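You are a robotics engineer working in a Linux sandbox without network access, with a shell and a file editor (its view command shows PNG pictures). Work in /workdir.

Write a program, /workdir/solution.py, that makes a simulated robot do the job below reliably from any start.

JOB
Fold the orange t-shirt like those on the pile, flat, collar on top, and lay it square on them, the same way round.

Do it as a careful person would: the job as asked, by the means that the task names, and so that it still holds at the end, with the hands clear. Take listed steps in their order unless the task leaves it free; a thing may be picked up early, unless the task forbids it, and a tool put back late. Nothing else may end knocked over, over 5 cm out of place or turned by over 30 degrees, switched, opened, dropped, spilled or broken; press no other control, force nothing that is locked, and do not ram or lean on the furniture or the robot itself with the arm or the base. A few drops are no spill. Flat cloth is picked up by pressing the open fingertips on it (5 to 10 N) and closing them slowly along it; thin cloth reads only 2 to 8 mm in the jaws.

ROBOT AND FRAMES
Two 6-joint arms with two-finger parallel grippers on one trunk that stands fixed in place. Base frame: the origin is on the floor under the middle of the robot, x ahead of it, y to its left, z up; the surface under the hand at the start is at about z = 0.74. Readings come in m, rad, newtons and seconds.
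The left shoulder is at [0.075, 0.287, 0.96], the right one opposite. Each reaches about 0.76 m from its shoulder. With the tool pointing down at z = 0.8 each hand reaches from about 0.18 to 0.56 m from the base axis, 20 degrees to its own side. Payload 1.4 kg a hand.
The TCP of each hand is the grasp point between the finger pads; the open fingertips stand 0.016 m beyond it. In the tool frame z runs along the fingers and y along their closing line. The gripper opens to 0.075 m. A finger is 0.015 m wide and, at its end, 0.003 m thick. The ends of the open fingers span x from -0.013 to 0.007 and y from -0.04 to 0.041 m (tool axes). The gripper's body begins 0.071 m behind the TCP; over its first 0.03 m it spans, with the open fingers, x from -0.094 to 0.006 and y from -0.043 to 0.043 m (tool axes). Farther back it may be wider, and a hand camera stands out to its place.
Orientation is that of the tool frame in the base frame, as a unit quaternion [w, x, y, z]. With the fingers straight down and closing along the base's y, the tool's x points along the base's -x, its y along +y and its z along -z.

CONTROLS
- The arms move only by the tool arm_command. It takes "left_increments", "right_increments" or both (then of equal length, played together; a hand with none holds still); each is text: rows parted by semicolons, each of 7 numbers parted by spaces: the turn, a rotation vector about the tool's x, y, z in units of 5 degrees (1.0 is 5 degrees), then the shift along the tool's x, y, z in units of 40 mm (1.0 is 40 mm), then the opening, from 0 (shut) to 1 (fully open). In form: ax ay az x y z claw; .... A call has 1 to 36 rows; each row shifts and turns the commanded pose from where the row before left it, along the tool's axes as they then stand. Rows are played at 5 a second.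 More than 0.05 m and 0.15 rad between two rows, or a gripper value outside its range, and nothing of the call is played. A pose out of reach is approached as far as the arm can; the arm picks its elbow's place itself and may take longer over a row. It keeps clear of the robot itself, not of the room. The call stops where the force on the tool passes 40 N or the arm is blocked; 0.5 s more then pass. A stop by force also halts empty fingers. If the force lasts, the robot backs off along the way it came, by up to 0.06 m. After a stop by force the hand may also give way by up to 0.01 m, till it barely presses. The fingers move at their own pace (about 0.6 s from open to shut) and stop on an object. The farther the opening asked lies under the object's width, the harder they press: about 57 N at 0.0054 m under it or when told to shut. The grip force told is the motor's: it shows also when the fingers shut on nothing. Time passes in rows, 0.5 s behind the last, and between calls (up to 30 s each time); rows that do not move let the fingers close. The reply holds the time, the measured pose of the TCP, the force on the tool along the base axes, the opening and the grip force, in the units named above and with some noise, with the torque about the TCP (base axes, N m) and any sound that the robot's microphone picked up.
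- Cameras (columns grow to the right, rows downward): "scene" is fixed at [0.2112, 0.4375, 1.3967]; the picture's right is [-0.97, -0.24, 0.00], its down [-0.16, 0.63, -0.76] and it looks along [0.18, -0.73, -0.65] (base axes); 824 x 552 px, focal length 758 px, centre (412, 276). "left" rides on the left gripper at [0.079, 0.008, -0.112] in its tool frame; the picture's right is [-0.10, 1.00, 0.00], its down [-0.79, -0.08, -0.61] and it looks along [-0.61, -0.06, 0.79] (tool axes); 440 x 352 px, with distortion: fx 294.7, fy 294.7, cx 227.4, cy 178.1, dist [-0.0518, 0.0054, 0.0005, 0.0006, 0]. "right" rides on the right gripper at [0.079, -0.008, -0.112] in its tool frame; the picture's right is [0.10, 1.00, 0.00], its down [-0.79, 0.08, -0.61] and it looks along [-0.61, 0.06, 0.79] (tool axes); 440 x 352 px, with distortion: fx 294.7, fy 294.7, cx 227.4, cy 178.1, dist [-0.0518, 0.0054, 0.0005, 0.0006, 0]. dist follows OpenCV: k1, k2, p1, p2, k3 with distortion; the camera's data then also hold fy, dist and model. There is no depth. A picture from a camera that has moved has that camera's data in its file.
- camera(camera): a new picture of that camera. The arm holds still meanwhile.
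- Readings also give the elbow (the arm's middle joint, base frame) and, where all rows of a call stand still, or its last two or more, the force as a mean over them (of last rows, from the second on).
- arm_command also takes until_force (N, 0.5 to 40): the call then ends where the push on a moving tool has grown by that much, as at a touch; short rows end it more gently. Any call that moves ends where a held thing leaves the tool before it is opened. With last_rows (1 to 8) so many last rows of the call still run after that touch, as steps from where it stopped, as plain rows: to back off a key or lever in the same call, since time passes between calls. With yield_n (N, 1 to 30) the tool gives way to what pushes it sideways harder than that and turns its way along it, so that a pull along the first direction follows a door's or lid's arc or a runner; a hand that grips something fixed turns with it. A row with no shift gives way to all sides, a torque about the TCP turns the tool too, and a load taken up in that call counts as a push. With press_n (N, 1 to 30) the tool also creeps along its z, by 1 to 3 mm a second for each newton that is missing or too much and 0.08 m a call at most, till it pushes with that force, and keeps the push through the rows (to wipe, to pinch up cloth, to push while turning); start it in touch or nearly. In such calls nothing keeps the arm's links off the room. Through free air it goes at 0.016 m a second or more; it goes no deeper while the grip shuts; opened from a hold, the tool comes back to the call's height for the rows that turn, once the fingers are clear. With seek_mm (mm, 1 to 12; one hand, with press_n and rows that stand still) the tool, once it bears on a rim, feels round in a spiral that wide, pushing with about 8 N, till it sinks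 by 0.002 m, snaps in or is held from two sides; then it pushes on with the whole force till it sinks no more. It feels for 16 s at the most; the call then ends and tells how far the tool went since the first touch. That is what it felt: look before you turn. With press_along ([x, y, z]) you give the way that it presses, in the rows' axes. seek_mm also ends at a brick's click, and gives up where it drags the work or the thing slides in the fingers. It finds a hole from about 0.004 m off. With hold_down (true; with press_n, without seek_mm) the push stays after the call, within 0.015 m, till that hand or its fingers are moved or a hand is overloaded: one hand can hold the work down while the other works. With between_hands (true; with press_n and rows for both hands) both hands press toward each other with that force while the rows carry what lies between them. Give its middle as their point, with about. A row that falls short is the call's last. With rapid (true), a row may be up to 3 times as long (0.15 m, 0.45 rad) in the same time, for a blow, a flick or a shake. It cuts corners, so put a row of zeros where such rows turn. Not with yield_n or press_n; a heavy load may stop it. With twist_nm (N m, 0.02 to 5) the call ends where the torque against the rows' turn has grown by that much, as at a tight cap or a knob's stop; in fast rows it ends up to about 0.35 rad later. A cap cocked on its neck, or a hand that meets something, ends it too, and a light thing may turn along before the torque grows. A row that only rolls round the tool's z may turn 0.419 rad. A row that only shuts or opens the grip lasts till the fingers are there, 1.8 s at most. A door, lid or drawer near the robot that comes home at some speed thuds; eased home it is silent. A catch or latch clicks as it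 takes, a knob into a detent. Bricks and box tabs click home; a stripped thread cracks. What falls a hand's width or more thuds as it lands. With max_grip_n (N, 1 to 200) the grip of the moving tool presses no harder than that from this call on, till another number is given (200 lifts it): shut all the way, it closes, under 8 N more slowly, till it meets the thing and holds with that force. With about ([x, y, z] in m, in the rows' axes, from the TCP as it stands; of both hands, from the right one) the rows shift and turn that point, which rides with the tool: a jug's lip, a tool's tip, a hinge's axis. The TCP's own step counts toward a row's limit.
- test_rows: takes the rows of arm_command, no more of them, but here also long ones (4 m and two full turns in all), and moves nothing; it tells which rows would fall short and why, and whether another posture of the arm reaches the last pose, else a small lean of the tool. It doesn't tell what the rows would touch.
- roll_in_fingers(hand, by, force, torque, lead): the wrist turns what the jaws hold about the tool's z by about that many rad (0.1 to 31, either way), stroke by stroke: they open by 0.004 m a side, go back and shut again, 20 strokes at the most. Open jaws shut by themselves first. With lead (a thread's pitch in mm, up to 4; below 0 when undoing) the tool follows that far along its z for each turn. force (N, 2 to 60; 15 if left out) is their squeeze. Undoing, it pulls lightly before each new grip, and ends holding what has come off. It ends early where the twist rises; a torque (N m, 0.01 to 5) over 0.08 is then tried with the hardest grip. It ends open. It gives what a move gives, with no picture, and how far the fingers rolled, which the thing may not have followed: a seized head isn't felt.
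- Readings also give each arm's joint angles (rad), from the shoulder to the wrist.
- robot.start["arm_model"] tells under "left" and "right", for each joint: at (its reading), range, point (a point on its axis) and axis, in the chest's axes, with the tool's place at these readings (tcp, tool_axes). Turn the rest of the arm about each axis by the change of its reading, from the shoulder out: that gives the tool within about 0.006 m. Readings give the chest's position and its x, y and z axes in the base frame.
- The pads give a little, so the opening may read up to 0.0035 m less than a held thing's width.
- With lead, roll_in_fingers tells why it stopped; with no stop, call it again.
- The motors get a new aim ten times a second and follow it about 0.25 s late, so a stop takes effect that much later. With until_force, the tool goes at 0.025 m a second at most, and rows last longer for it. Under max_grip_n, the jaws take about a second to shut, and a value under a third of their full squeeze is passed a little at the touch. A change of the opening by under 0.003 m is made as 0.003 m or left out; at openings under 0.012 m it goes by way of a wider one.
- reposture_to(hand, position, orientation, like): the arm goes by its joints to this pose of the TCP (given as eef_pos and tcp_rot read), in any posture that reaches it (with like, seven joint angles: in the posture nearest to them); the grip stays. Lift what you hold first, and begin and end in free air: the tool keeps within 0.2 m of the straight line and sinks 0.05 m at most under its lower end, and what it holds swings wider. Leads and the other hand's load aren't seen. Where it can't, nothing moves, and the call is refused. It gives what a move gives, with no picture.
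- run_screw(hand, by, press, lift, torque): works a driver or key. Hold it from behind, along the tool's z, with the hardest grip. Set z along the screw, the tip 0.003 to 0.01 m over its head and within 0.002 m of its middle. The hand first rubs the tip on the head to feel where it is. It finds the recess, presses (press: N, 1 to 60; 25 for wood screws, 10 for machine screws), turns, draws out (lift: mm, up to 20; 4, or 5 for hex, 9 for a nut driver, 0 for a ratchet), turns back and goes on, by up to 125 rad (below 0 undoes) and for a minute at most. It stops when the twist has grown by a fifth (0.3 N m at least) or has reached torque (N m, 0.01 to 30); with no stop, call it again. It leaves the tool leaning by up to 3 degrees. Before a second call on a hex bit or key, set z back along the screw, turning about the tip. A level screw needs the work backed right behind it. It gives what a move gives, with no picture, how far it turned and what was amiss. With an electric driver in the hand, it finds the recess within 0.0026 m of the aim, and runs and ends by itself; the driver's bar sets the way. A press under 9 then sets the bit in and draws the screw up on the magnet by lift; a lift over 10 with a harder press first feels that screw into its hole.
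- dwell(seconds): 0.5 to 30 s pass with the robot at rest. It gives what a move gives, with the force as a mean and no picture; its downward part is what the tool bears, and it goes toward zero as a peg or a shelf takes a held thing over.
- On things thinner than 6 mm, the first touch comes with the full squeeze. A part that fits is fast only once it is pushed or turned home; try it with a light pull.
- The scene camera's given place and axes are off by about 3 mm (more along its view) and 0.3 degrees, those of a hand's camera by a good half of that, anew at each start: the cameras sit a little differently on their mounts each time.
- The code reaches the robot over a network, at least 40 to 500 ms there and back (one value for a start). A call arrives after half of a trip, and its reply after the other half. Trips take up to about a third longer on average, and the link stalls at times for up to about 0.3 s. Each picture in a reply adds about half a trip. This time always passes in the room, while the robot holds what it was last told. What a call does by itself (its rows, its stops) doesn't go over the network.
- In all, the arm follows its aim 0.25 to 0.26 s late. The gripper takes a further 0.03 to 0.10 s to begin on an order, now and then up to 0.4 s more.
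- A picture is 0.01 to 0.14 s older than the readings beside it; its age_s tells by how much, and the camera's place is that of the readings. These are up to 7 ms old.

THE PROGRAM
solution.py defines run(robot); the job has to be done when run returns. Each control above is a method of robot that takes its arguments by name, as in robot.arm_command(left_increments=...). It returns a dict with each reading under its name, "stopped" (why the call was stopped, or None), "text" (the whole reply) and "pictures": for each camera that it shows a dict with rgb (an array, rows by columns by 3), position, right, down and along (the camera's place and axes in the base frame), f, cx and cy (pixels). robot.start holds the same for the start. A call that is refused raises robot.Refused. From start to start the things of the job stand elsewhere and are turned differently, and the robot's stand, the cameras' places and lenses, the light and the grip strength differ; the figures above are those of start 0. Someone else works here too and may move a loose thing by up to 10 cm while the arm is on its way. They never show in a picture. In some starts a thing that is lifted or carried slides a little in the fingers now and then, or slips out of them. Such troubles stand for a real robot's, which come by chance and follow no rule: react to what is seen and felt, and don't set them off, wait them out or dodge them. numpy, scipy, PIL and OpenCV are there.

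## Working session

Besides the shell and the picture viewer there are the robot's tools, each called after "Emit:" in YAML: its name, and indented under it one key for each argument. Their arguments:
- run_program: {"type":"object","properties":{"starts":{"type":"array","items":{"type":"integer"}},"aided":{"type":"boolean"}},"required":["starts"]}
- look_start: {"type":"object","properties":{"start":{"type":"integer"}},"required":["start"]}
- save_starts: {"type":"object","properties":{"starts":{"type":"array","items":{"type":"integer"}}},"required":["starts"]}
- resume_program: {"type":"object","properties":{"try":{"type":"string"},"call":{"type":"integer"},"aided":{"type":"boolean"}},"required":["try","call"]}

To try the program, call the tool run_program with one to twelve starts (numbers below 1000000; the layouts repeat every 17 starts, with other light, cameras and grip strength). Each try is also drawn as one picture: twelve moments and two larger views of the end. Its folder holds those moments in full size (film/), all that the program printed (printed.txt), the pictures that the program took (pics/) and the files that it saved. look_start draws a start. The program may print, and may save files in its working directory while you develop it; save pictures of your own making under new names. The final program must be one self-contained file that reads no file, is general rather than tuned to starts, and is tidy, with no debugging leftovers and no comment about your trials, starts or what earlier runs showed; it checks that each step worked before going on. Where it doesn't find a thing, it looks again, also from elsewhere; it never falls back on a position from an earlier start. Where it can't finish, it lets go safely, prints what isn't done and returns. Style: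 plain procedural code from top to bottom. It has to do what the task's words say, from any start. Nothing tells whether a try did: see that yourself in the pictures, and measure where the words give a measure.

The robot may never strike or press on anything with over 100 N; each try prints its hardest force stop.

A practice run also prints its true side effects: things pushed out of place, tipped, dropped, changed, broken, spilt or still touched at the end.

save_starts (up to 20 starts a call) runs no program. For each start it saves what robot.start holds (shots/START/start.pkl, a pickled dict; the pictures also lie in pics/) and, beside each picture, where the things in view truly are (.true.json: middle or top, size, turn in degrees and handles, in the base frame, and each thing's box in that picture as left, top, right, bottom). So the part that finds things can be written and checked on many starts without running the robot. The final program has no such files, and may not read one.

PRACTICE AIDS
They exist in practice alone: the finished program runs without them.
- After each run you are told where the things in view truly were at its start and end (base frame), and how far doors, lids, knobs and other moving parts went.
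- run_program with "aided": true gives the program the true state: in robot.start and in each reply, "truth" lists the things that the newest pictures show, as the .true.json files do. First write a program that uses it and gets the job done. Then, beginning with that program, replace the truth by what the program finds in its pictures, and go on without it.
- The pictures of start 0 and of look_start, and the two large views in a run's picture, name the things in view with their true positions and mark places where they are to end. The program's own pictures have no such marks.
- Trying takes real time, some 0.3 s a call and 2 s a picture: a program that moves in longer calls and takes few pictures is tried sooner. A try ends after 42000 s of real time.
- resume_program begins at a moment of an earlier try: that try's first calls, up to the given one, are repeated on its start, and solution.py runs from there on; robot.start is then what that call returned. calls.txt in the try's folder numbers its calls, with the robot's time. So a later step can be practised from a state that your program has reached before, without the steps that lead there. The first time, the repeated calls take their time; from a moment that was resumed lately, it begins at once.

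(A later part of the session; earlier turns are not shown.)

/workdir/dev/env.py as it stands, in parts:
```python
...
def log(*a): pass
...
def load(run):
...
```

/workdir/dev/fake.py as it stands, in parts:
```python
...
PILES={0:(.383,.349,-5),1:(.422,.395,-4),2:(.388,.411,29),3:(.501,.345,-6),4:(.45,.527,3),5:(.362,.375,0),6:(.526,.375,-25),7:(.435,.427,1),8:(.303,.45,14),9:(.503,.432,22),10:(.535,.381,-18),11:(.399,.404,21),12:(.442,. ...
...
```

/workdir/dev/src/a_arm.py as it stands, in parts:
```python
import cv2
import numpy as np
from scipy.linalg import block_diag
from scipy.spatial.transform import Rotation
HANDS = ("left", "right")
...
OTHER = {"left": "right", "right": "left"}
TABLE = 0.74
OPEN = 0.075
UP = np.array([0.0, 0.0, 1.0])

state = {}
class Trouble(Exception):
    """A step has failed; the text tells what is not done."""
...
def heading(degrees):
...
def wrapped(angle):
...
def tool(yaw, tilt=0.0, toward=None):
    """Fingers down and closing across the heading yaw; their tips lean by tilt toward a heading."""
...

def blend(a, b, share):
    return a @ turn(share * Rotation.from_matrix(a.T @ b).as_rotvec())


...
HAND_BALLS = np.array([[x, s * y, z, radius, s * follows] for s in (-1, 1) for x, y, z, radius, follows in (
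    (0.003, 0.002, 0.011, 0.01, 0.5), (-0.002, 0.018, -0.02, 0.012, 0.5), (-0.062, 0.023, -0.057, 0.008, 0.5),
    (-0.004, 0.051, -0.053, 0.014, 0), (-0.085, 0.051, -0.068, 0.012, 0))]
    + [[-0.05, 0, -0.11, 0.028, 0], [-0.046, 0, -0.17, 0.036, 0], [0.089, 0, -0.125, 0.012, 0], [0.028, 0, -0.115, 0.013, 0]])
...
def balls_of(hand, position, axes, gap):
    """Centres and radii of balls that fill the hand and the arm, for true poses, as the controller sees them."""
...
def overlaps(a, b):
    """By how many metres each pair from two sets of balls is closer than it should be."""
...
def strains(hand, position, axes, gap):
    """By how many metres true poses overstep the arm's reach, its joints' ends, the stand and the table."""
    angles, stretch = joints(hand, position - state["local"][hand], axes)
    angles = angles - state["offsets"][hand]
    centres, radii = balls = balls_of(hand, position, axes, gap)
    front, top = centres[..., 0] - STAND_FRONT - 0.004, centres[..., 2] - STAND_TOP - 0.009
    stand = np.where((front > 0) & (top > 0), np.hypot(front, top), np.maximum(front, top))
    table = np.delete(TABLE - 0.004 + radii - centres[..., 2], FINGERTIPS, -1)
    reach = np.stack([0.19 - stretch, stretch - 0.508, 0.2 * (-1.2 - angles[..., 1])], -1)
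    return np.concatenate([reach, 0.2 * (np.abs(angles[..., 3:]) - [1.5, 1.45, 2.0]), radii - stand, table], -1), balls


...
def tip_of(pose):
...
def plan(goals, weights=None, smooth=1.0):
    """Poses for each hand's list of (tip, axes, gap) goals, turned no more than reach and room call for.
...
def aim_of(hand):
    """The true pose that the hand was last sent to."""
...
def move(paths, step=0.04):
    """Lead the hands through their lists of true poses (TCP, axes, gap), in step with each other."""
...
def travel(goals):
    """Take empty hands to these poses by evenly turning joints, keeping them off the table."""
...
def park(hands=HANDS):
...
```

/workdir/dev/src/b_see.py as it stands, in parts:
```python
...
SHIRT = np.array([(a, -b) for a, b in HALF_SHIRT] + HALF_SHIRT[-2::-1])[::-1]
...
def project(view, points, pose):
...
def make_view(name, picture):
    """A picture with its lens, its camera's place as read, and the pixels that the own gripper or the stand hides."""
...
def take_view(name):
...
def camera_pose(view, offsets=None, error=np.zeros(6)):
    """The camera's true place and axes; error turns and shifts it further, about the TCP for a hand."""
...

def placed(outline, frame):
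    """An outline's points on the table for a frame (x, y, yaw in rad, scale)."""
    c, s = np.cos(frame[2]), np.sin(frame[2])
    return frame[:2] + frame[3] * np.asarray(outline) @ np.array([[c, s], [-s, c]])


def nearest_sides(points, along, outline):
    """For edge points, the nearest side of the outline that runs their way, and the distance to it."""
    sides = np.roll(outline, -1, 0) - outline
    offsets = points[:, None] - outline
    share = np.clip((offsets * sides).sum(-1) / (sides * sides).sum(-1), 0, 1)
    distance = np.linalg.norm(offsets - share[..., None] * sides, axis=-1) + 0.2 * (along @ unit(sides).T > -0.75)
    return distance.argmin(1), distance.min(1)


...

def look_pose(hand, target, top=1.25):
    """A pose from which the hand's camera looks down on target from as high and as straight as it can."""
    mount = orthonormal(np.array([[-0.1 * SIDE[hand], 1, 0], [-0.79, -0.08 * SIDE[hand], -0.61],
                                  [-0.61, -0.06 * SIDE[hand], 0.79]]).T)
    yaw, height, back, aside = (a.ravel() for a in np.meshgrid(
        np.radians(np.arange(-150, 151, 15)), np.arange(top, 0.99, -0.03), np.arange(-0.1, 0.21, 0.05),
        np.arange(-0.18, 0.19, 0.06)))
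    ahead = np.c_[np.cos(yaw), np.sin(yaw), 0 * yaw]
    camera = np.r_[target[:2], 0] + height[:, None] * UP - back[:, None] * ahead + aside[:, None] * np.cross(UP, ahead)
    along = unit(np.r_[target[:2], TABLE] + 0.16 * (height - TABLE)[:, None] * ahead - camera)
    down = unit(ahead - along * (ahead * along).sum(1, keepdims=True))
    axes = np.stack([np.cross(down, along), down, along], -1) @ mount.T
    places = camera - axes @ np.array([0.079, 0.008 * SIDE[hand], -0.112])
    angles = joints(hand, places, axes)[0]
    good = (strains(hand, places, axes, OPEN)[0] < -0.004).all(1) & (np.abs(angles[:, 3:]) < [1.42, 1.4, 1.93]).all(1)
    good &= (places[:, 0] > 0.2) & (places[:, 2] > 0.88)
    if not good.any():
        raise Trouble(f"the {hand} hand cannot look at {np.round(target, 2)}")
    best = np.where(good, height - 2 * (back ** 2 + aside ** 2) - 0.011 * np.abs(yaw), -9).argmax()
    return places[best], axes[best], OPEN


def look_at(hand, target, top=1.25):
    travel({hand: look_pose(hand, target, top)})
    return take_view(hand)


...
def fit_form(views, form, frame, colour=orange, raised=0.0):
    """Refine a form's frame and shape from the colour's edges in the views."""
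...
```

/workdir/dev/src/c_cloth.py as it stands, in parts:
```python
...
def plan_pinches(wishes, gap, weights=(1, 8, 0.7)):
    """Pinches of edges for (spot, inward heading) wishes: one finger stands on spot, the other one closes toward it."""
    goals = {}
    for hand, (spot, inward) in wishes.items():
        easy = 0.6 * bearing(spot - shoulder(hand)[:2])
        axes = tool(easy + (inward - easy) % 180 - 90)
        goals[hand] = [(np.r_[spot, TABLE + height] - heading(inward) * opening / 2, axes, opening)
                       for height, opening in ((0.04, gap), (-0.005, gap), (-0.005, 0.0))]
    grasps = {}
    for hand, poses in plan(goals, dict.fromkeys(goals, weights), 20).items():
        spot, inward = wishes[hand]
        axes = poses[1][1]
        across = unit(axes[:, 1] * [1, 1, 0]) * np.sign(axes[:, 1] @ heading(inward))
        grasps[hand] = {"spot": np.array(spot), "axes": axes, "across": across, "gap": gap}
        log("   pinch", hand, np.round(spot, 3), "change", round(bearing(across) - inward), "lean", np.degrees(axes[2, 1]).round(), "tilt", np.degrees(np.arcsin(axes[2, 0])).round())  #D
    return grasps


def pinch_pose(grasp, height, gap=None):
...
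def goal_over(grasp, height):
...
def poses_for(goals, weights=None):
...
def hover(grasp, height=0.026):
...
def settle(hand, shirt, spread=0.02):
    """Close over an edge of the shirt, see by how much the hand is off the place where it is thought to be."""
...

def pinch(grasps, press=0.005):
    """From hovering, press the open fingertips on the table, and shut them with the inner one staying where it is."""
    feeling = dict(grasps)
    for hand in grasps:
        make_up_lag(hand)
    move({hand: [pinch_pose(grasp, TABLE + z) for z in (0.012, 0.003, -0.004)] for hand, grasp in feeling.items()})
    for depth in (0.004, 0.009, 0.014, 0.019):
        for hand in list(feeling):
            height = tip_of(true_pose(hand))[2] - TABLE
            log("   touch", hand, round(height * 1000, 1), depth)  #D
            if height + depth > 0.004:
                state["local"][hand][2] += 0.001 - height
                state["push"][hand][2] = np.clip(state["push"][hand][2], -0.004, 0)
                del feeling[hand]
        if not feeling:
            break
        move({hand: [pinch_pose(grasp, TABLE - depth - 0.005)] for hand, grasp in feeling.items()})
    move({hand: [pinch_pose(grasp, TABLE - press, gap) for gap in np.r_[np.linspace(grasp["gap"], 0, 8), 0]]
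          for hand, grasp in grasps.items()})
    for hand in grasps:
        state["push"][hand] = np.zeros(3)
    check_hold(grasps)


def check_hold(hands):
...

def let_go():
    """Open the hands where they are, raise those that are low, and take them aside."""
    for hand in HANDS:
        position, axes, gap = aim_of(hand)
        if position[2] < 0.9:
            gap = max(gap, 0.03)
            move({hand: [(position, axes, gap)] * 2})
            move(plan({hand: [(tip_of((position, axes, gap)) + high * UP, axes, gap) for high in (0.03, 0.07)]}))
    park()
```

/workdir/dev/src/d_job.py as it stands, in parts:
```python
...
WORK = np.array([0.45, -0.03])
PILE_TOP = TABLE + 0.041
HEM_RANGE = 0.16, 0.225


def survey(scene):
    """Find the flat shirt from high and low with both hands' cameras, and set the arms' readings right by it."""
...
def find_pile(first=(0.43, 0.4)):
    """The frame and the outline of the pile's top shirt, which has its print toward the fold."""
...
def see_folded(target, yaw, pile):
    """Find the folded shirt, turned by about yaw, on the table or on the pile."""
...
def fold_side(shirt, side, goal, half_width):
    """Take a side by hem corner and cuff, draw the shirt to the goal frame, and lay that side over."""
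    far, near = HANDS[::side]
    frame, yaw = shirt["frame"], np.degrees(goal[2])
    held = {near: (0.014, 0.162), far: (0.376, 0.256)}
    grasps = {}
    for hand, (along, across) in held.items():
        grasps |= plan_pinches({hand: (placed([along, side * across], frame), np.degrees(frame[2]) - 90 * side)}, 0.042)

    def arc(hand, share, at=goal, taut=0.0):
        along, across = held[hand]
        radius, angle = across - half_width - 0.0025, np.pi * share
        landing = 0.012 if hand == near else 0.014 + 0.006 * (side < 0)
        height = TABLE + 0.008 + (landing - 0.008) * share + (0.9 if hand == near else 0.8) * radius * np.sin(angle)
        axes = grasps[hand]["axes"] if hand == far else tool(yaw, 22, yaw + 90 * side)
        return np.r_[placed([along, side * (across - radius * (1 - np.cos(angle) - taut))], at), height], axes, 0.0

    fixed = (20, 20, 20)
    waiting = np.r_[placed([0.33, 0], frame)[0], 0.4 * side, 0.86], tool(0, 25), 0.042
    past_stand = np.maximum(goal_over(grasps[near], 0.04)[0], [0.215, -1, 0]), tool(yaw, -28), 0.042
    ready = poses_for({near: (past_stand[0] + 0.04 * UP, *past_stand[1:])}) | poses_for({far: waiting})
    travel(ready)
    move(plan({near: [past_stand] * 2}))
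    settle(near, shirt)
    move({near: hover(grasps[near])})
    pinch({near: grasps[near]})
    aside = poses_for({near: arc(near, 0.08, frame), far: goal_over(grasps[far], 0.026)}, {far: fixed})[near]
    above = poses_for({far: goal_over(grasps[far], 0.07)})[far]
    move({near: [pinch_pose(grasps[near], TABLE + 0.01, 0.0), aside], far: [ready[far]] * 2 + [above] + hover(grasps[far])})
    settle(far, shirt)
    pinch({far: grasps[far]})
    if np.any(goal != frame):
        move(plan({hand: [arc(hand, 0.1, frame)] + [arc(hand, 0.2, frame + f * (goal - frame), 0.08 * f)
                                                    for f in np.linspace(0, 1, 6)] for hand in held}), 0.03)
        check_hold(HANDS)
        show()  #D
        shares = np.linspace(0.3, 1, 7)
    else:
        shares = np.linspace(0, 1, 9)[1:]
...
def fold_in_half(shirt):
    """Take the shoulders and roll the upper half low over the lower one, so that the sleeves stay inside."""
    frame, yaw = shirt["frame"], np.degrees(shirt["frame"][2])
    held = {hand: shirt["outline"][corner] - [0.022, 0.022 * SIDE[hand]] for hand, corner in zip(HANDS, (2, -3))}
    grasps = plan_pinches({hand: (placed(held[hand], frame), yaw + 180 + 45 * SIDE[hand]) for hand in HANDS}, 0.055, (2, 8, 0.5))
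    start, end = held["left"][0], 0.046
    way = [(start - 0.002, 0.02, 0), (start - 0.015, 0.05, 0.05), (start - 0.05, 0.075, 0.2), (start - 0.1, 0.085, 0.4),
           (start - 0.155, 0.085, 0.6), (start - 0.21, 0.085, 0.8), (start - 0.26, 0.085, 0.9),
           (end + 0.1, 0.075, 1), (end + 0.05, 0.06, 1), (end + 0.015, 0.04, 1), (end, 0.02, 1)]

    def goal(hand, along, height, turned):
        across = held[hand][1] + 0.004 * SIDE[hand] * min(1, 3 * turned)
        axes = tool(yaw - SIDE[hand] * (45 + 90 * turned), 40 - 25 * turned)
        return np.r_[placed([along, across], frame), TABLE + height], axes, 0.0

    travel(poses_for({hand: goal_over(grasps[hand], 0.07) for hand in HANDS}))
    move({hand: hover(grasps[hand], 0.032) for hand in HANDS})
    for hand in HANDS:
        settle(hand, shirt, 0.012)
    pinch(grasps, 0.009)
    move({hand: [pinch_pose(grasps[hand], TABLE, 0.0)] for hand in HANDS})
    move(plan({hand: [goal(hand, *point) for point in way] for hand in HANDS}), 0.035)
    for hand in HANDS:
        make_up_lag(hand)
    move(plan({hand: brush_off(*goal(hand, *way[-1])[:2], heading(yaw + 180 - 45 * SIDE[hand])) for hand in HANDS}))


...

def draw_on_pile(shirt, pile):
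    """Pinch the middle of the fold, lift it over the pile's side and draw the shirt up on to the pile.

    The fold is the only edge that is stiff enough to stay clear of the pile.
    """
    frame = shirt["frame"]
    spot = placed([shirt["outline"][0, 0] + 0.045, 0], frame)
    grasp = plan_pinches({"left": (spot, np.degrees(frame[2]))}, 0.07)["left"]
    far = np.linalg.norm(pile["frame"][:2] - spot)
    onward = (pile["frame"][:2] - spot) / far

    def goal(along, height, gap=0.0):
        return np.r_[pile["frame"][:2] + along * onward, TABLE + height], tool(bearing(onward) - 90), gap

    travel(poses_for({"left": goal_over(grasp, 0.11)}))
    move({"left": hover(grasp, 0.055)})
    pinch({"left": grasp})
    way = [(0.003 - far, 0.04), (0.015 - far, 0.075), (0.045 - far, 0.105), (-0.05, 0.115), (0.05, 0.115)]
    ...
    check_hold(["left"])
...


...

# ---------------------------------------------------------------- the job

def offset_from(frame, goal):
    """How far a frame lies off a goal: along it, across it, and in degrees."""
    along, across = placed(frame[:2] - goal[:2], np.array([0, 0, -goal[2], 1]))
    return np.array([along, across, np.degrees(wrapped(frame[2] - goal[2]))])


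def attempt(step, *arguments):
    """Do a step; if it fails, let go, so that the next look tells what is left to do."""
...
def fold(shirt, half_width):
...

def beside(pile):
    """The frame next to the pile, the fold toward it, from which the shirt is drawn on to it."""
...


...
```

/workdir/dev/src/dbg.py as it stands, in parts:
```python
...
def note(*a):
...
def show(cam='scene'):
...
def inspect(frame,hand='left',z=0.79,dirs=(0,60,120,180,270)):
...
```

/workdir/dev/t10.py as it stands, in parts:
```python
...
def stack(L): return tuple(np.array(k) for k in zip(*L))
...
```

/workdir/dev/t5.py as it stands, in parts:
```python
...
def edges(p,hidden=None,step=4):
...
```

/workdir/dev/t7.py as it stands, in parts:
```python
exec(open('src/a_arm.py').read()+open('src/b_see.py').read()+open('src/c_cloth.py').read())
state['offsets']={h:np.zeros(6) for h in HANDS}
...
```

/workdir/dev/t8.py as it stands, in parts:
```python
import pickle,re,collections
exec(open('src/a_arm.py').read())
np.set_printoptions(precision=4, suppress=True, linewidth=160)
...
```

View /tmp/a.png

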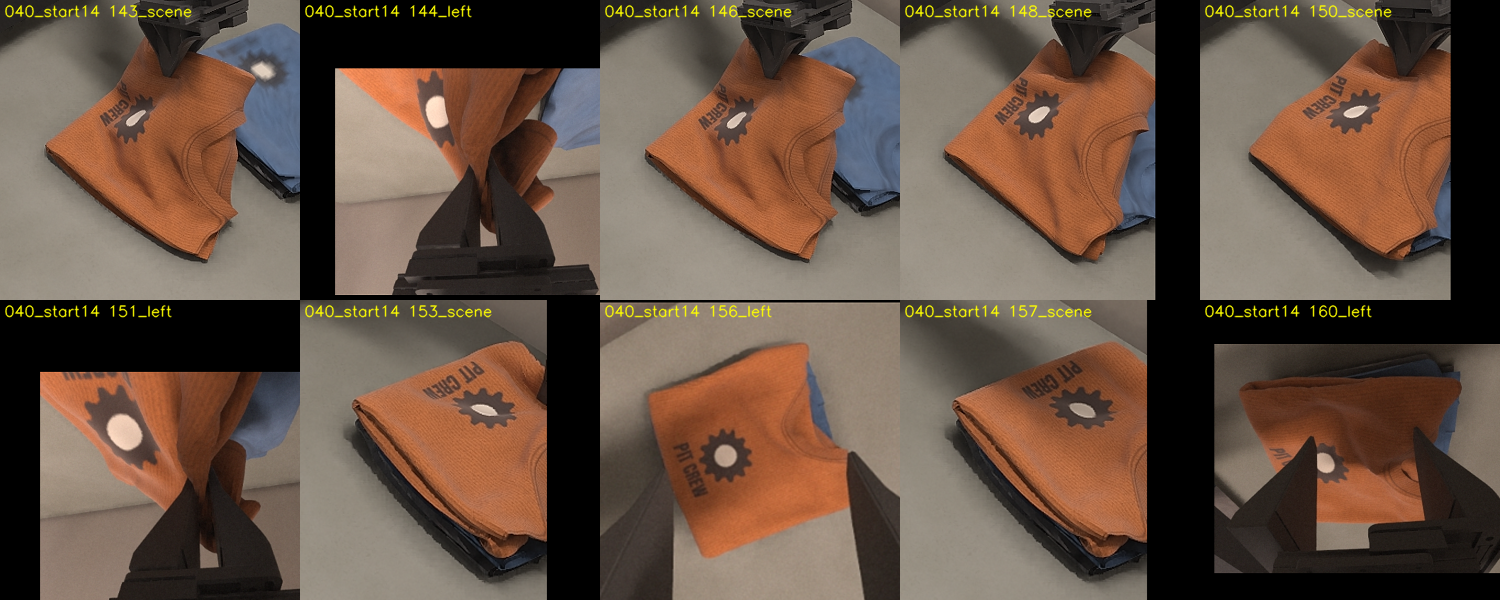

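```bash
cd /workdir/dev; cat > t19.py <<'E'
from env import *
from fake import PILES
for d in sorted(glob.glob('/workdir/runs/03[01]*')):
    S=pickle.load(open(d+'/state.pkl','rb'))['end']; k=int(d.split('start')[1]); 
    if 'pile' not in S: continue
    p=PILES[k]; P=S['pile']
    print(d[14:],offset_from(P['frame'],np.array([p[0],p[1],np.radians(p[2]),1])),P['outline'][:3].ravel())
E
python3 t19.py; python3 - <<'E'
import json
for t in json.load(open('/workdir/shots/14/pics/000_scene.true.json')): print(t)
E
python3 - <<'E'
exec(open('/workdir/dev/env.py').read())
ims=[]
from fake import PILES
for run,k in (('031_start14',14),('031_start4',4),('031_start13',13),('031_start9',9)):
    S,V=load(run); n=max(n for n in V if n<19 and V[n]['name']=='left'); v=V[n]; p=PILES[k]; F=np.array([p[0],p[1],np.radians(p[2]),1]); N=380;h=0.16
    G=placed(np.stack(np.meshgrid(np.linspace(h,-h,N),np.linspace(h,-h,N),indexing='ij'),-1),F)
    pix=project(v,np.concatenate([G,np.full((N,N,1),0.775)],-1),camera_pose(v)).astype('f4'); im=cv2.remap(v['rgb'],pix[...,0],pix[...,1],cv2.INTER_CUBIC)
    im=np.clip(im*(235.0/np.percentile(im,98)),0,255).astype('u1'); q=lambda a,b:(round(N/2-b*N/2/h),round(N/2-a*N/2/h)); cv2.rectangle(im,q(.122,.1075),q(-.122,-.1075),(255,255,0),1); ims.append(im[...,::-1])
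cv2.imwrite('/tmp/a.png',np.hstack(ims))
E
```

```text
030_start10 [0.0102 0.0055 0.1076] [-0.1122  0.1004  0.      0.1011  0.1122  0.1011]
030_start13 [-0.0071  0.0016  1.6942] [-0.1122  0.0999  0.      0.1008  0.1122  0.1008]
030_start14 [ 0.0118 -0.0025 -0.2106] [-0.1121  0.1012  0.      0.1019  0.1121  0.1019]
030_start2 [-0.005   0.0016 -1.6296] [-0.114   0.1017  0.      0.1021  0.114   0.1021]
030_start4 [-0.008   0.0025 -0.5798] [-0.1122  0.1006  0.      0.1012  0.1122  0.1012]
030_start8 [ 0.0012  0.0021 -0.6968] [-0.1126  0.1015  0.      0.1024  0.1126  0.1024]
031_start13 [-0.005   0.0025  1.1227] [-0.1123  0.0994  0.      0.1006  0.1123  0.1006]
031_start14 [ 0.01   -0.0017 -0.8359] [-0.1119  0.1011  0.      0.1018  0.1119  0.1018]
031_start2 [-0.0024 -0.0014  3.4615] [-0.1158  0.102   0.      0.1024  0.1158  0.1024]
031_start4 [-0.0043  0.0036  0.5311] [-0.1126  0.1015  0.      0.102   0.1126  0.102 ]
031_start6 [ -0.0165   0.0619 -35.0769] [-0.1138  0.1026  0.      0.1031  0.1138  0.1031]
031_start9 [-0.0043  0.0125  0.2756] [-0.115   0.1022  0.      0.1028  0.115   0.1028]
time_s
things
```

View /tmp/a.png

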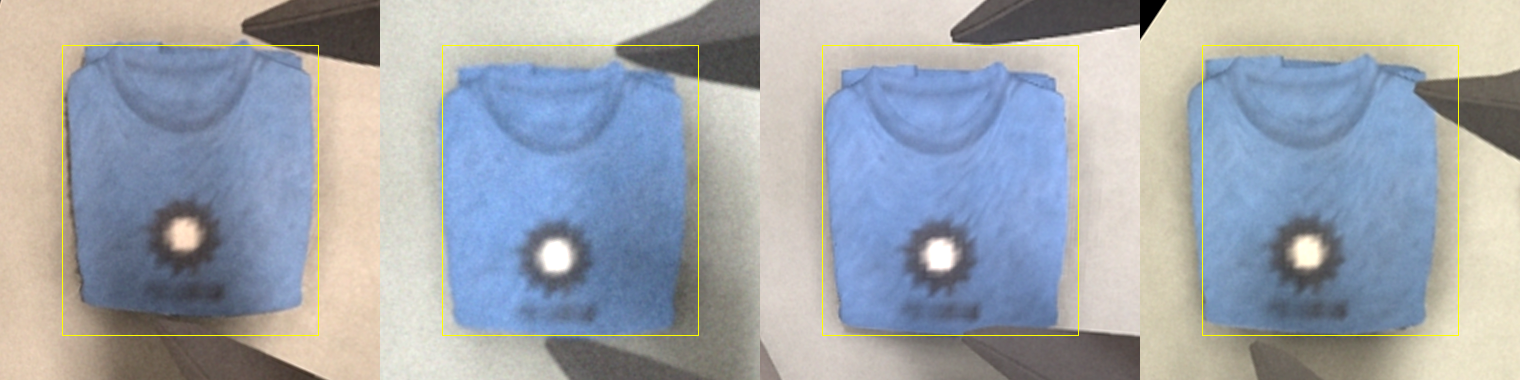

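```bash
cd /workdir/dev; mkdir -p old/src_040; cp src/*.py old/src_040/; mv src/x19.py old/; python3 - <<'E'
import re
def sub(f,a,b,n=1):
    s=open(f).read(); assert s.count(a)>=1,(f,a); open(f,'w').write(s.replace(a,b) if n==0 else s.replace(a,b,n))
A='src/a_arm.py'; B='src/b_see.py'; C='src/c_cloth.py'; D='src/d_job.py'
sub(A,'import cv2\n','from contextlib import suppress\n\nimport cv2\n')
sub(A,'TABLE = 0.74\n','TABLE = 0.74\nPILE_TOP = TABLE + 0.041\n')
sub(D,'PILE_TOP = TABLE + 0.041\n','')
# placed() moves to the geometry part
s=open(B).read(); i=s.index('def placed'); j=s.index('def nearest_sides'); blk=s[i:j]; open(B,'w').write(s[:i]+s[j:])
sub(A,'def blend(a, b, share):',blk+'''def within(points, frame):
    """Points on the table as along and across a frame."""
    return placed(np.asarray(points)[..., :2] - frame[:2], np.array([0, 0, -frame[2], 1]))


def blend(a, b, share):''')
sub(A,"its joints' ends, the stand and the table.","its joints' ends, the stand, the table and the pile.")
sub(A,'''    reach = np.stack([0.19''','''    if "pile" in state:
        beyond = np.abs(within(centres[..., :len(HAND_BALLS), :], state["pile"]["frame"])) - state["pile"]["outline"][2]
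        beyond = np.concatenate([beyond, centres[..., :len(HAND_BALLS), 2:] - PILE_TOP], -1)
        clear = np.linalg.norm(np.maximum(beyond, 0), axis=-1) + np.minimum(beyond.max(-1), 0)
        table = np.concatenate([table, HAND_BALLS[:, 3] - 0.004 - clear], -1)
    reach = np.stack([0.19''')
# look_pose may stand farther back, and keeps clear of the other arm
sub(B,'def look_pose(hand, target, top=1.25):','def look_pose(hand, target, others=()):')
sub(B,'''from as high and as straight as it can."""''','''from as high and as straight as it can.

    It keeps clear of the other hand at the poses given.
    """''')
sub(B,'np.arange(top, 0.99, -0.03), np.arange(-0.1, 0.21, 0.05),','np.arange(1.25, 0.99, -0.03), np.arange(-0.1, 0.51 if others else 0.21, 0.05),')
sub(B,'''    good = (strains(hand, places, axes, OPEN)[0] < -0.004).all(1) & (np.abs(angles[:, 3:]) < [1.42, 1.4, 1.93]).all(1)
    good &= (places[:, 0] > 0.2) & (places[:, 2] > 0.88)
''','''    faults, (centres, radii) = strains(hand, places, axes, OPEN)
    good = (faults < -0.004).all(1) & (np.abs(angles[:, 3:]) < [1.42, 1.4, 1.93]).all(1)
    good &= (places[:, 0] > 0.2) & (places[:, 2] > 0.88)
    for pose in others:
        good[good] = overlaps((centres[good], radii), balls_of(OTHER[hand], *pose)).max(-1) < -0.02
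''')
sub(B,'''def look_at(hand, target, top=1.25):
    travel({hand: look_pose(hand, target, top)})''','''def look_at(hand, target):
    travel({hand: look_pose(hand, target)})''')
sub(C,'''the other one closes toward it."""''','''the other one closes toward it.

    The hand leans outward, so that the outer finger runs on the table and gets under the edge.
    """''')
sub(C,'axes = tool(easy + (inward - easy) % 180 - 90)','axes = tool(easy + (inward - easy) % 180 - 90, 5, inward)')
sub(C,'def pinch(grasps, press=0.005):','def pinch(grasps, press=0.007):')
s=open(C).read(); s=s[:s.index('def let_go')]+'''def let_go():
    """Open the hands where they are, raise those that are low, and take them aside."""
    for hand in HANDS:
        position, axes, gap = aim_of(hand)
        if position[2] < 0.9:
            gap = max(gap, 0.03)
            clear = np.maximum(tip_of((position, axes, gap)) + 0.09 * UP, [0.24, -1, 0])
            with suppress(Trouble):
                move({hand: [(position, axes, gap)] * 3 + [(position + 0.025 * UP, axes, gap)]})
            with suppress(Trouble):
                move(plan({hand: [(clear, axes, gap)]}))
    park()
'''; open(C,'w').write(s)
sub(D,'held = {near: (0.014, 0.162), far','held = {near: (0.014, 0.158), far')
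sub(D,'90 * side)}, 0.042)','90 * side)}, 0.045)')
sub(D,'tool(0, 25), 0.042','tool(0, 25), 0.045'); sub(D,'tool(yaw, -28), 0.042','tool(yaw, -28), 0.045')
sub(D,'''    settle(far, shirt)
''','''    check_hold([near])
    settle(far, shirt)
''')
sub(D,'held["left"][0], 0.046','held["left"][0], 0.056')
s=open(D).read(); i=s.index('def draw_on_pile'); j=s.index('# ---------------------------------------------------------------- the job')
s=s[:i]+'''def look_close(thing, colour, raised):
    """Find a folded shirt anew from the left hand's posture for pinching it, so that the arm's own errors cancel."""
    frame = thing["frame"]
    over = np.r_[placed([-0.085, 0.02], frame), TABLE + raised + 0.17]
    travel(poses_for({"left": (over, tool(np.degrees(frame[2])), OPEN)}))
    found = fit_form([take_view("left")], "folded", frame, colour, raised)
    note("close", offset_from(found["frame"], frame), found["outline"][2], round(found["match"], 2))  #D
    if found["match"] < 0.4:
        raise Trouble("a folded shirt is no longer where it was")
    return found


def draw_on_pile(shirt, pile):
    """Pinch the edge that faces the pile, lift it and draw the shirt slowly up on to the pile.

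    The pinch lies toward the collar, or the hem's corner would hang down and get tucked under. So the shirt
    trails the hand aslant, and the hand steers it like a trailer, on a curve that ends with the shirt square.
    """
    place = look_close(pile, blue, 0.021)["frame"]
    shirt = look_close(shirt, orange, 0.0)
    frame, yaw = shirt["frame"], np.degrees(place[2])
    held = np.array([0.02, shirt["outline"][1, 1] - 0.044])
    grasp = plan_pinches({"left": (placed(held, frame), np.degrees(frame[2]) - 90)}, 0.07)["left"]
    start, end = within(grasp["spot"], place), held + [0, 0.016]
    slopes = np.tan(SLANT - np.array([wrapped(frame[2] - place[2]), 0]))
    track = CubicHermiteSpline([start[1], end[1]], [start[0], end[0]] - DRAWBAR * slopes, slopes)

    def goal(across, height, gap=0.0):
        at = np.clip(across, start[1], end[1])
        return np.r_[placed([track(at) + DRAWBAR * track(at, 1), across], place), TABLE + height], tool(yaw), gap

    lift = [(start[1] - 0.01, 0.045), (start[1] - 0.01, 0.08), (start[1] + 0.015, 0.12), (-0.17, 0.12), (-0.14, 0.12)]
    cross = [(across, 0.12) for across in np.arange(-0.11, 0.02, 0.03)] + [(end[1] - 0.04, 0.095), (end[1] - 0.02, 0.065)]
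    path = plan({"left": [goal(*point) for point in lift + cross]})["left"]
    travel(poses_for({"left": goal_over(grasp, 0.11)}) | {"right": look_pose("right", place[:2], path[:3] + path[-3:])})
    show("right")  #D
    move({"left": hover(grasp, 0.05)})
    show("left")  #D
    pinch({"left": grasp}, 0.005)
    move({"left": [pinch_pose(grasp, TABLE + 0.015, 0.0)] + path[:len(lift)]}, 0.02)
    check_hold(["left"])
    show("right")  #D
    move({"left": path[len(lift):len(lift) + 3]}, 0.005); show("right")  #D
    move({"left": path[len(lift) + 3:]}, 0.005)
    show("right")  #D
    move(plan({"left": [goal(end[1], 0.06)] * 2}), 0.005)
    tip, axes, _ = goal(end[1], 0.06)
    move(plan({"left": [(tip + 0.021 * heading(yaw + 90) + high * UP, axes, 0.045) for high in (0, 0.005, 0.03, 0.08)]}), 0.03)
    show("right")  #D
    park(["right"])
    state["place"] = place  #D


'''+s[j:]
i=s.index('def beside')
s=s[:i]+'''def beside(pile, table):
    """The frame next to the pile from which the shirt is drawn on to it; table holds the x of its two edges."""
    frame = np.r_[placed([0, -0.28], pile["frame"]), pile["frame"][2:]]
    corners = placed(pile["outline"], frame)[:, 0]
    shift = max(0.0, table[0] - 0.025 - corners.min()) + min(0.0, table[1] - corners.max())
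    return np.r_[placed([shift / np.cos(frame[2]), 0], frame), frame[2:]]


def lay_on_pile(shirt, table):
    for _ in range(9):
        state["shirt"] = shirt  #D
        pile = state["pile"]
        goal = beside(pile, table)
        off = np.abs(offset_from(shirt["frame"], goal))
        note("off", offset_from(shirt["frame"], goal))  #D
        if (off > [0.02, 0.015, 6]).any():
            attempt(slide_folded, shirt["frame"], goal)
            shirt = see_folded(goal[:2], goal[2], pile)
            continue
        state["pile"] = find_pile(pile["seen at"])
        if np.linalg.norm(state["pile"]["frame"][:2] - pile["frame"][:2]) < 0.012:
            attempt(draw_on_pile, shirt, pile)
            shirt = see_folded(pile["seen at"], goal[2], pile)
            if shirt["on pile"]:
                note("off", "pile", offset_from(shirt["frame"], pile["frame"]), shirt["outline"][2] * 2); show()  #D
                inspect(pile["frame"], dirs=(60,))  #D
                return
    raise Trouble("the shirt does not lie square on the pile")


def job():
    shirt = survey(make_view("scene", state["robot"].start["pictures"]["scene"]))
    reach = placed(SHIRT, shirt["frame"])[:, 0]
    table = reach.min() - 0.035, reach.max() + 0.02
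    state["pile"] = find_pile()
    half_width = np.clip(state["pile"]["outline"][1, 1] + 0.005, 0.1, 0.112)
    park()
    state.update(half_width=half_width, table=table)  #D
    lay_on_pile(fold(shirt, half_width), table)
    park()
'''
s=s.replace('''    along, across = placed(frame[:2] - goal[:2], np.array([0, 0, -goal[2], 1]))
    return np.array([along, across, np.degrees(wrapped(frame[2] - goal[2]))])''','''    return np.r_[within(frame, goal), np.degrees(wrapped(frame[2] - goal[2]))]''')
s=s.replace('HEM_RANGE = 0.16, 0.225\n','HEM_RANGE = 0.16, 0.225\nSLANT, DRAWBAR = np.radians(15), 0.14\n')
open(D,'w').write(s)
sub(A,'from scipy.linalg','from scipy.interpolate import CubicHermiteSpline\nfrom scipy.linalg')
E
./mk.sh; time python3 fake.py
```

```text
0 folded t=223 {}
1 folded t=221 {'stand': (0.004, 67)}
2 folded t=215 {'stand': (0.006, 69)}
3 folded t=221 {'r1': (0.005, 42)}
4 folded t=245 {'r1': (0.005, 20), 'wall': (0.004, 119)}
5 folded t=220 {}
6 folded t=214 {'r1': (0.004, 42)}
7 folded t=219 {'stand': (0.005, 65)}
8 folded t=215 {}
9 folded t=214 {'r1': (0.004, 40)}
10 folded t=248 {}
11 folded t=217 {'r1': (0.005, 42)}
12 folded t=233 {}
13 folded t=237 {'r1': (0.005, 42)}
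14 folded t=220 {}
15 folded t=224 {'r1': (0.005, 20)}
16 folded t=235 {}
real	2m18.947s
user	2m23.513s
sys	0m1.820s
```

Emit:
run_program:
  starts: [2,6,9,13,14,0]
  aided: true

```text
start 2: the program ran to its end; ended at 219 s after 119 calls; force stops 0; side effects: none; picture: runs/041_start2/film.png
truly, at the start (base frame, m): orange t-shirt middle [0.436, -0.041, 0.742], its own corners (two of the hem, then the upper outer ends) [[0.176, -0.223, 0.742], [0.177, 0.142, 0.743], [0.563, 0.233, 0.743], [0.562, -0.316, 0.743]], the middle of its top edge [0.66, -0.042, 0.742], 100% lying open; folded blue t-shirt middle [0.388, 0.411, 0.771], turned -61.0 degrees; folded grey t-shirt middle [0.388, 0.412, 0.75], turned -63.0 degrees
truly, at the end (base frame, m): orange t-shirt middle [0.361, 0.395, 0.792], its own corners (two of the hem, then the upper outer ends) [[0.462, 0.488, 0.791], [0.494, 0.37, 0.794], [0.379, 0.422, 0.794], [0.336, 0.39, 0.794]], the middle of its top edge [0.464, 0.434, 0.787], 29% lying open; folded blue t-shirt middle [0.388, 0.411, 0.771], turned -61.0 degrees; folded grey t-shirt middle [0.388, 0.412, 0.75], turned -63.0 degrees
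[70] !! ["right hand out of reach, approached as far as the arm can: row 5 (row 5: the arm would meet the robot's body; short by 0.011 m and 0.052 rad)"]
Trying again: the arm fell short of its way (out of reach).
[82] off [ -0.273  -0.044 145.124]
[89] off [ 0.013  0.003 -1.194]
[114] off pile [ -0.018   0.003 -11.192] [0.229 0.222]

start 6: the program ran to its end; ended at 319 s after 135 calls; force stops 0; side effects: none; picture: runs/041_start6/film.png
truly, at the start (base frame, m): orange t-shirt middle [0.501, -0.103, 0.742], its own corners (two of the hem, then the upper outer ends) [[0.242, -0.287, 0.742], [0.24, 0.078, 0.743], [0.626, 0.172, 0.743], [0.629, -0.377, 0.743]], the middle of its top edge [0.725, -0.102, 0.742], 100% lying open; folded blue t-shirt middle [0.526, 0.375, 0.771], turned -115.0 degrees
truly, at the end (base frame, m): orange t-shirt middle [0.492, 0.375, 0.791], its own corners (two of the hem, then the upper outer ends) [[0.601, 0.345, 0.788], [0.538, 0.262, 0.793], [0.531, 0.361, 0.792], [0.486, 0.364, 0.787]], the middle of its top edge [0.594, 0.321, 0.79], 29% lying open; folded blue t-shirt middle [0.526, 0.375, 0.771], turned -115.0 degrees
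Trying again: the left hand has no hold of the shirt.
[101] off [   0.      -0.15  -155.842]
[108] off [-0.    -0.008  4.188]
[133] off pile [-0.024 -0.011 -8.385] [0.222 0.227]

start 9: the program ran to its end; ended at 341 s after 191 calls; force stops 1, the hardest at 40 N; side effects: none; picture: runs/041_start9/film.png
truly, at the start (base frame, m): orange t-shirt middle [0.447, -0.016, 0.742], its own corners (two of the hem, then the upper outer ends) [[0.176, -0.181, 0.742], [0.2, 0.183, 0.742], [0.591, 0.25, 0.743], [0.556, -0.298, 0.743]], the middle of its top edge [0.67, -0.03, 0.742], 100% lying open; folded blue t-shirt middle [0.503, 0.432, 0.771], turned -68.0 degrees; folded grey t-shirt middle [0.504, 0.435, 0.75], turned -70.0 degrees
truly, at the end (base frame, m): orange t-shirt middle [0.475, -0.009, 0.746], its own corners (two of the hem, then the upper outer ends) [[0.223, -0.083, 0.754], [0.225, 0.021, 0.754], [0.604, -0.021, 0.745], [0.588, 0.051, 0.759]], the middle of its top edge [0.697, -0.005, 0.742], 59% lying open; folded blue t-shirt middle [0.503, 0.432, 0.771], turned -68.0 degrees; folded grey t-shirt middle [0.504, 0.435, 0.75], turned -70.0 degrees
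Trying again: the left hand has no hold of the shirt.
Trying again: the left hand has no hold of the shirt.
Trying again: the left hand has no hold of the shirt.
Trying again: the left hand has no hold of the shirt.
Trying again: the left hand has no hold of the shirt.
[149] !! ['stopped in row 1 (left hand): the force on the tool passed its limit at 40 N (the readings are from after the stop); the commanded pose is now the measured one']
Trying again: the left hand has no hold of the shirt.
[191] EXC Trouble('the shirt is not folded') ['job:1068', 'fold:1027']

start 13: the program ran to its end; ended at 283 s after 147 calls; force stops 0; side effects: none; picture: runs/041_start13/film.png
truly, at the start (base frame, m): orange t-shirt middle [0.542, -0.135, 0.742], its own corners (two of the hem, then the upper outer ends) [[0.253, -0.266, 0.742], [0.321, 0.093, 0.743], [0.717, 0.111, 0.742], [0.615, -0.428, 0.743]], the middle of its top edge [0.762, -0.177, 0.742], 100% lying open; folded blue t-shirt middle [0.427, 0.36, 0.771], turned -117.0 degrees; folded grey t-shirt middle [0.428, 0.365, 0.75], turned -118.0 degrees
truly, at the end (base frame, m): orange t-shirt middle [0.374, 0.305, 0.778], its own corners (two of the hem, then the upper outer ends) [[0.386, 0.144, 0.747], [0.33, 0.129, 0.754], [0.377, 0.236, 0.768], [0.414, 0.325, 0.792]], the middle of its top edge [0.486, 0.303, 0.783], 36% lying open; folded blue t-shirt middle [0.428, 0.36, 0.771], turned -117.0 degrees; folded grey t-shirt middle [0.428, 0.365, 0.75], turned -118.0 degrees
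Trying again: the shirt's edge is not under the right hand.
[111] off [   0.052   -0.084 -155.161]
[118] off [ 0.01  -0.009 -1.805]
[142] off pile [ 0.005 -0.099 36.012] [0.235 0.207]

start 14: the program ran to its end; ended at 373 s after 181 calls; force stops 0; side effects: none; picture: runs/041_start14/film.png
truly, at the start (base frame, m): orange t-shirt middle [0.443, -0.125, 0.742], its own corners (two of the hem, then the upper outer ends) [[0.194, -0.322, 0.742], [0.173, 0.043, 0.743], [0.554, 0.157, 0.743], [0.585, -0.391, 0.743]], the middle of its top edge [0.667, -0.112, 0.742], 100% lying open; folded blue t-shirt middle [0.461, 0.351, 0.771], turned -99.0 degrees; folded grey t-shirt middle [0.462, 0.345, 0.75], turned -100.0 degrees
truly, at the end (base frame, m): orange t-shirt middle [0.48, 0.004, 0.747], its own corners (two of the hem, then the upper outer ends) [[0.222, -0.008, 0.757], [0.234, 0.054, 0.756], [0.603, -0.055, 0.749], [0.607, 0.069, 0.758]], the middle of its top edge [0.701, -0.018, 0.742], 53% lying open; folded blue t-shirt middle [0.461, 0.351, 0.771], turned -99.0 degrees; folded grey t-shirt middle [0.462, 0.345, 0.75], turned -100.0 degrees
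Trying again: the left hand has no hold of the shirt.
Trying again: the right hand has no hold of the shirt.
Trying again: the right hand has no hold of the shirt.
Trying again: the left hand has no hold of the shirt.
Trying again: the left hand has no hold of the shirt.
[181] EXC Trouble('the shirt is not folded') ['job:1068', 'fold:1027']

start 0: the program ran to its end; ended at 257 s after 131 calls; force stops 0; side effects: none; picture: runs/041_start0/film.png
truly, at the start (base frame, m): orange t-shirt middle [0.457, -0.049, 0.742], its own corners (two of the hem, then the upper outer ends) [[0.19, -0.221, 0.742], [0.205, 0.144, 0.742], [0.594, 0.221, 0.743], [0.573, -0.328, 0.743]], the middle of its top edge [0.681, -0.057, 0.742], 100% lying open; folded blue t-shirt middle [0.383, 0.349, 0.771], turned -95.0 degrees; folded grey t-shirt middle [0.383, 0.346, 0.75], turned -96.0 degrees
truly, at the end (base frame, m): orange t-shirt middle [0.347, 0.345, 0.79], its own corners (two of the hem, then the upper outer ends) [[0.469, 0.333, 0.794], [0.436, 0.228, 0.789], [0.385, 0.363, 0.797], [0.327, 0.348, 0.787]], the middle of its top edge [0.457, 0.324, 0.791], 29% lying open; folded blue t-shirt middle [0.383, 0.349, 0.771], turned -95.0 degrees; folded grey t-shirt middle [0.383, 0.346, 0.75], turned -96.0 degrees
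[80] off [  -0.013   -0.082 -171.694]
[87] off [  0.003  -0.011 -14.816]
[94] off [ 0.006 -0.007 -7.914]
[101] off [ 0.006 -0.005 -5.691]
[126] off pile [ -0.024  -0.005 -10.703] [0.228 0.223]
```

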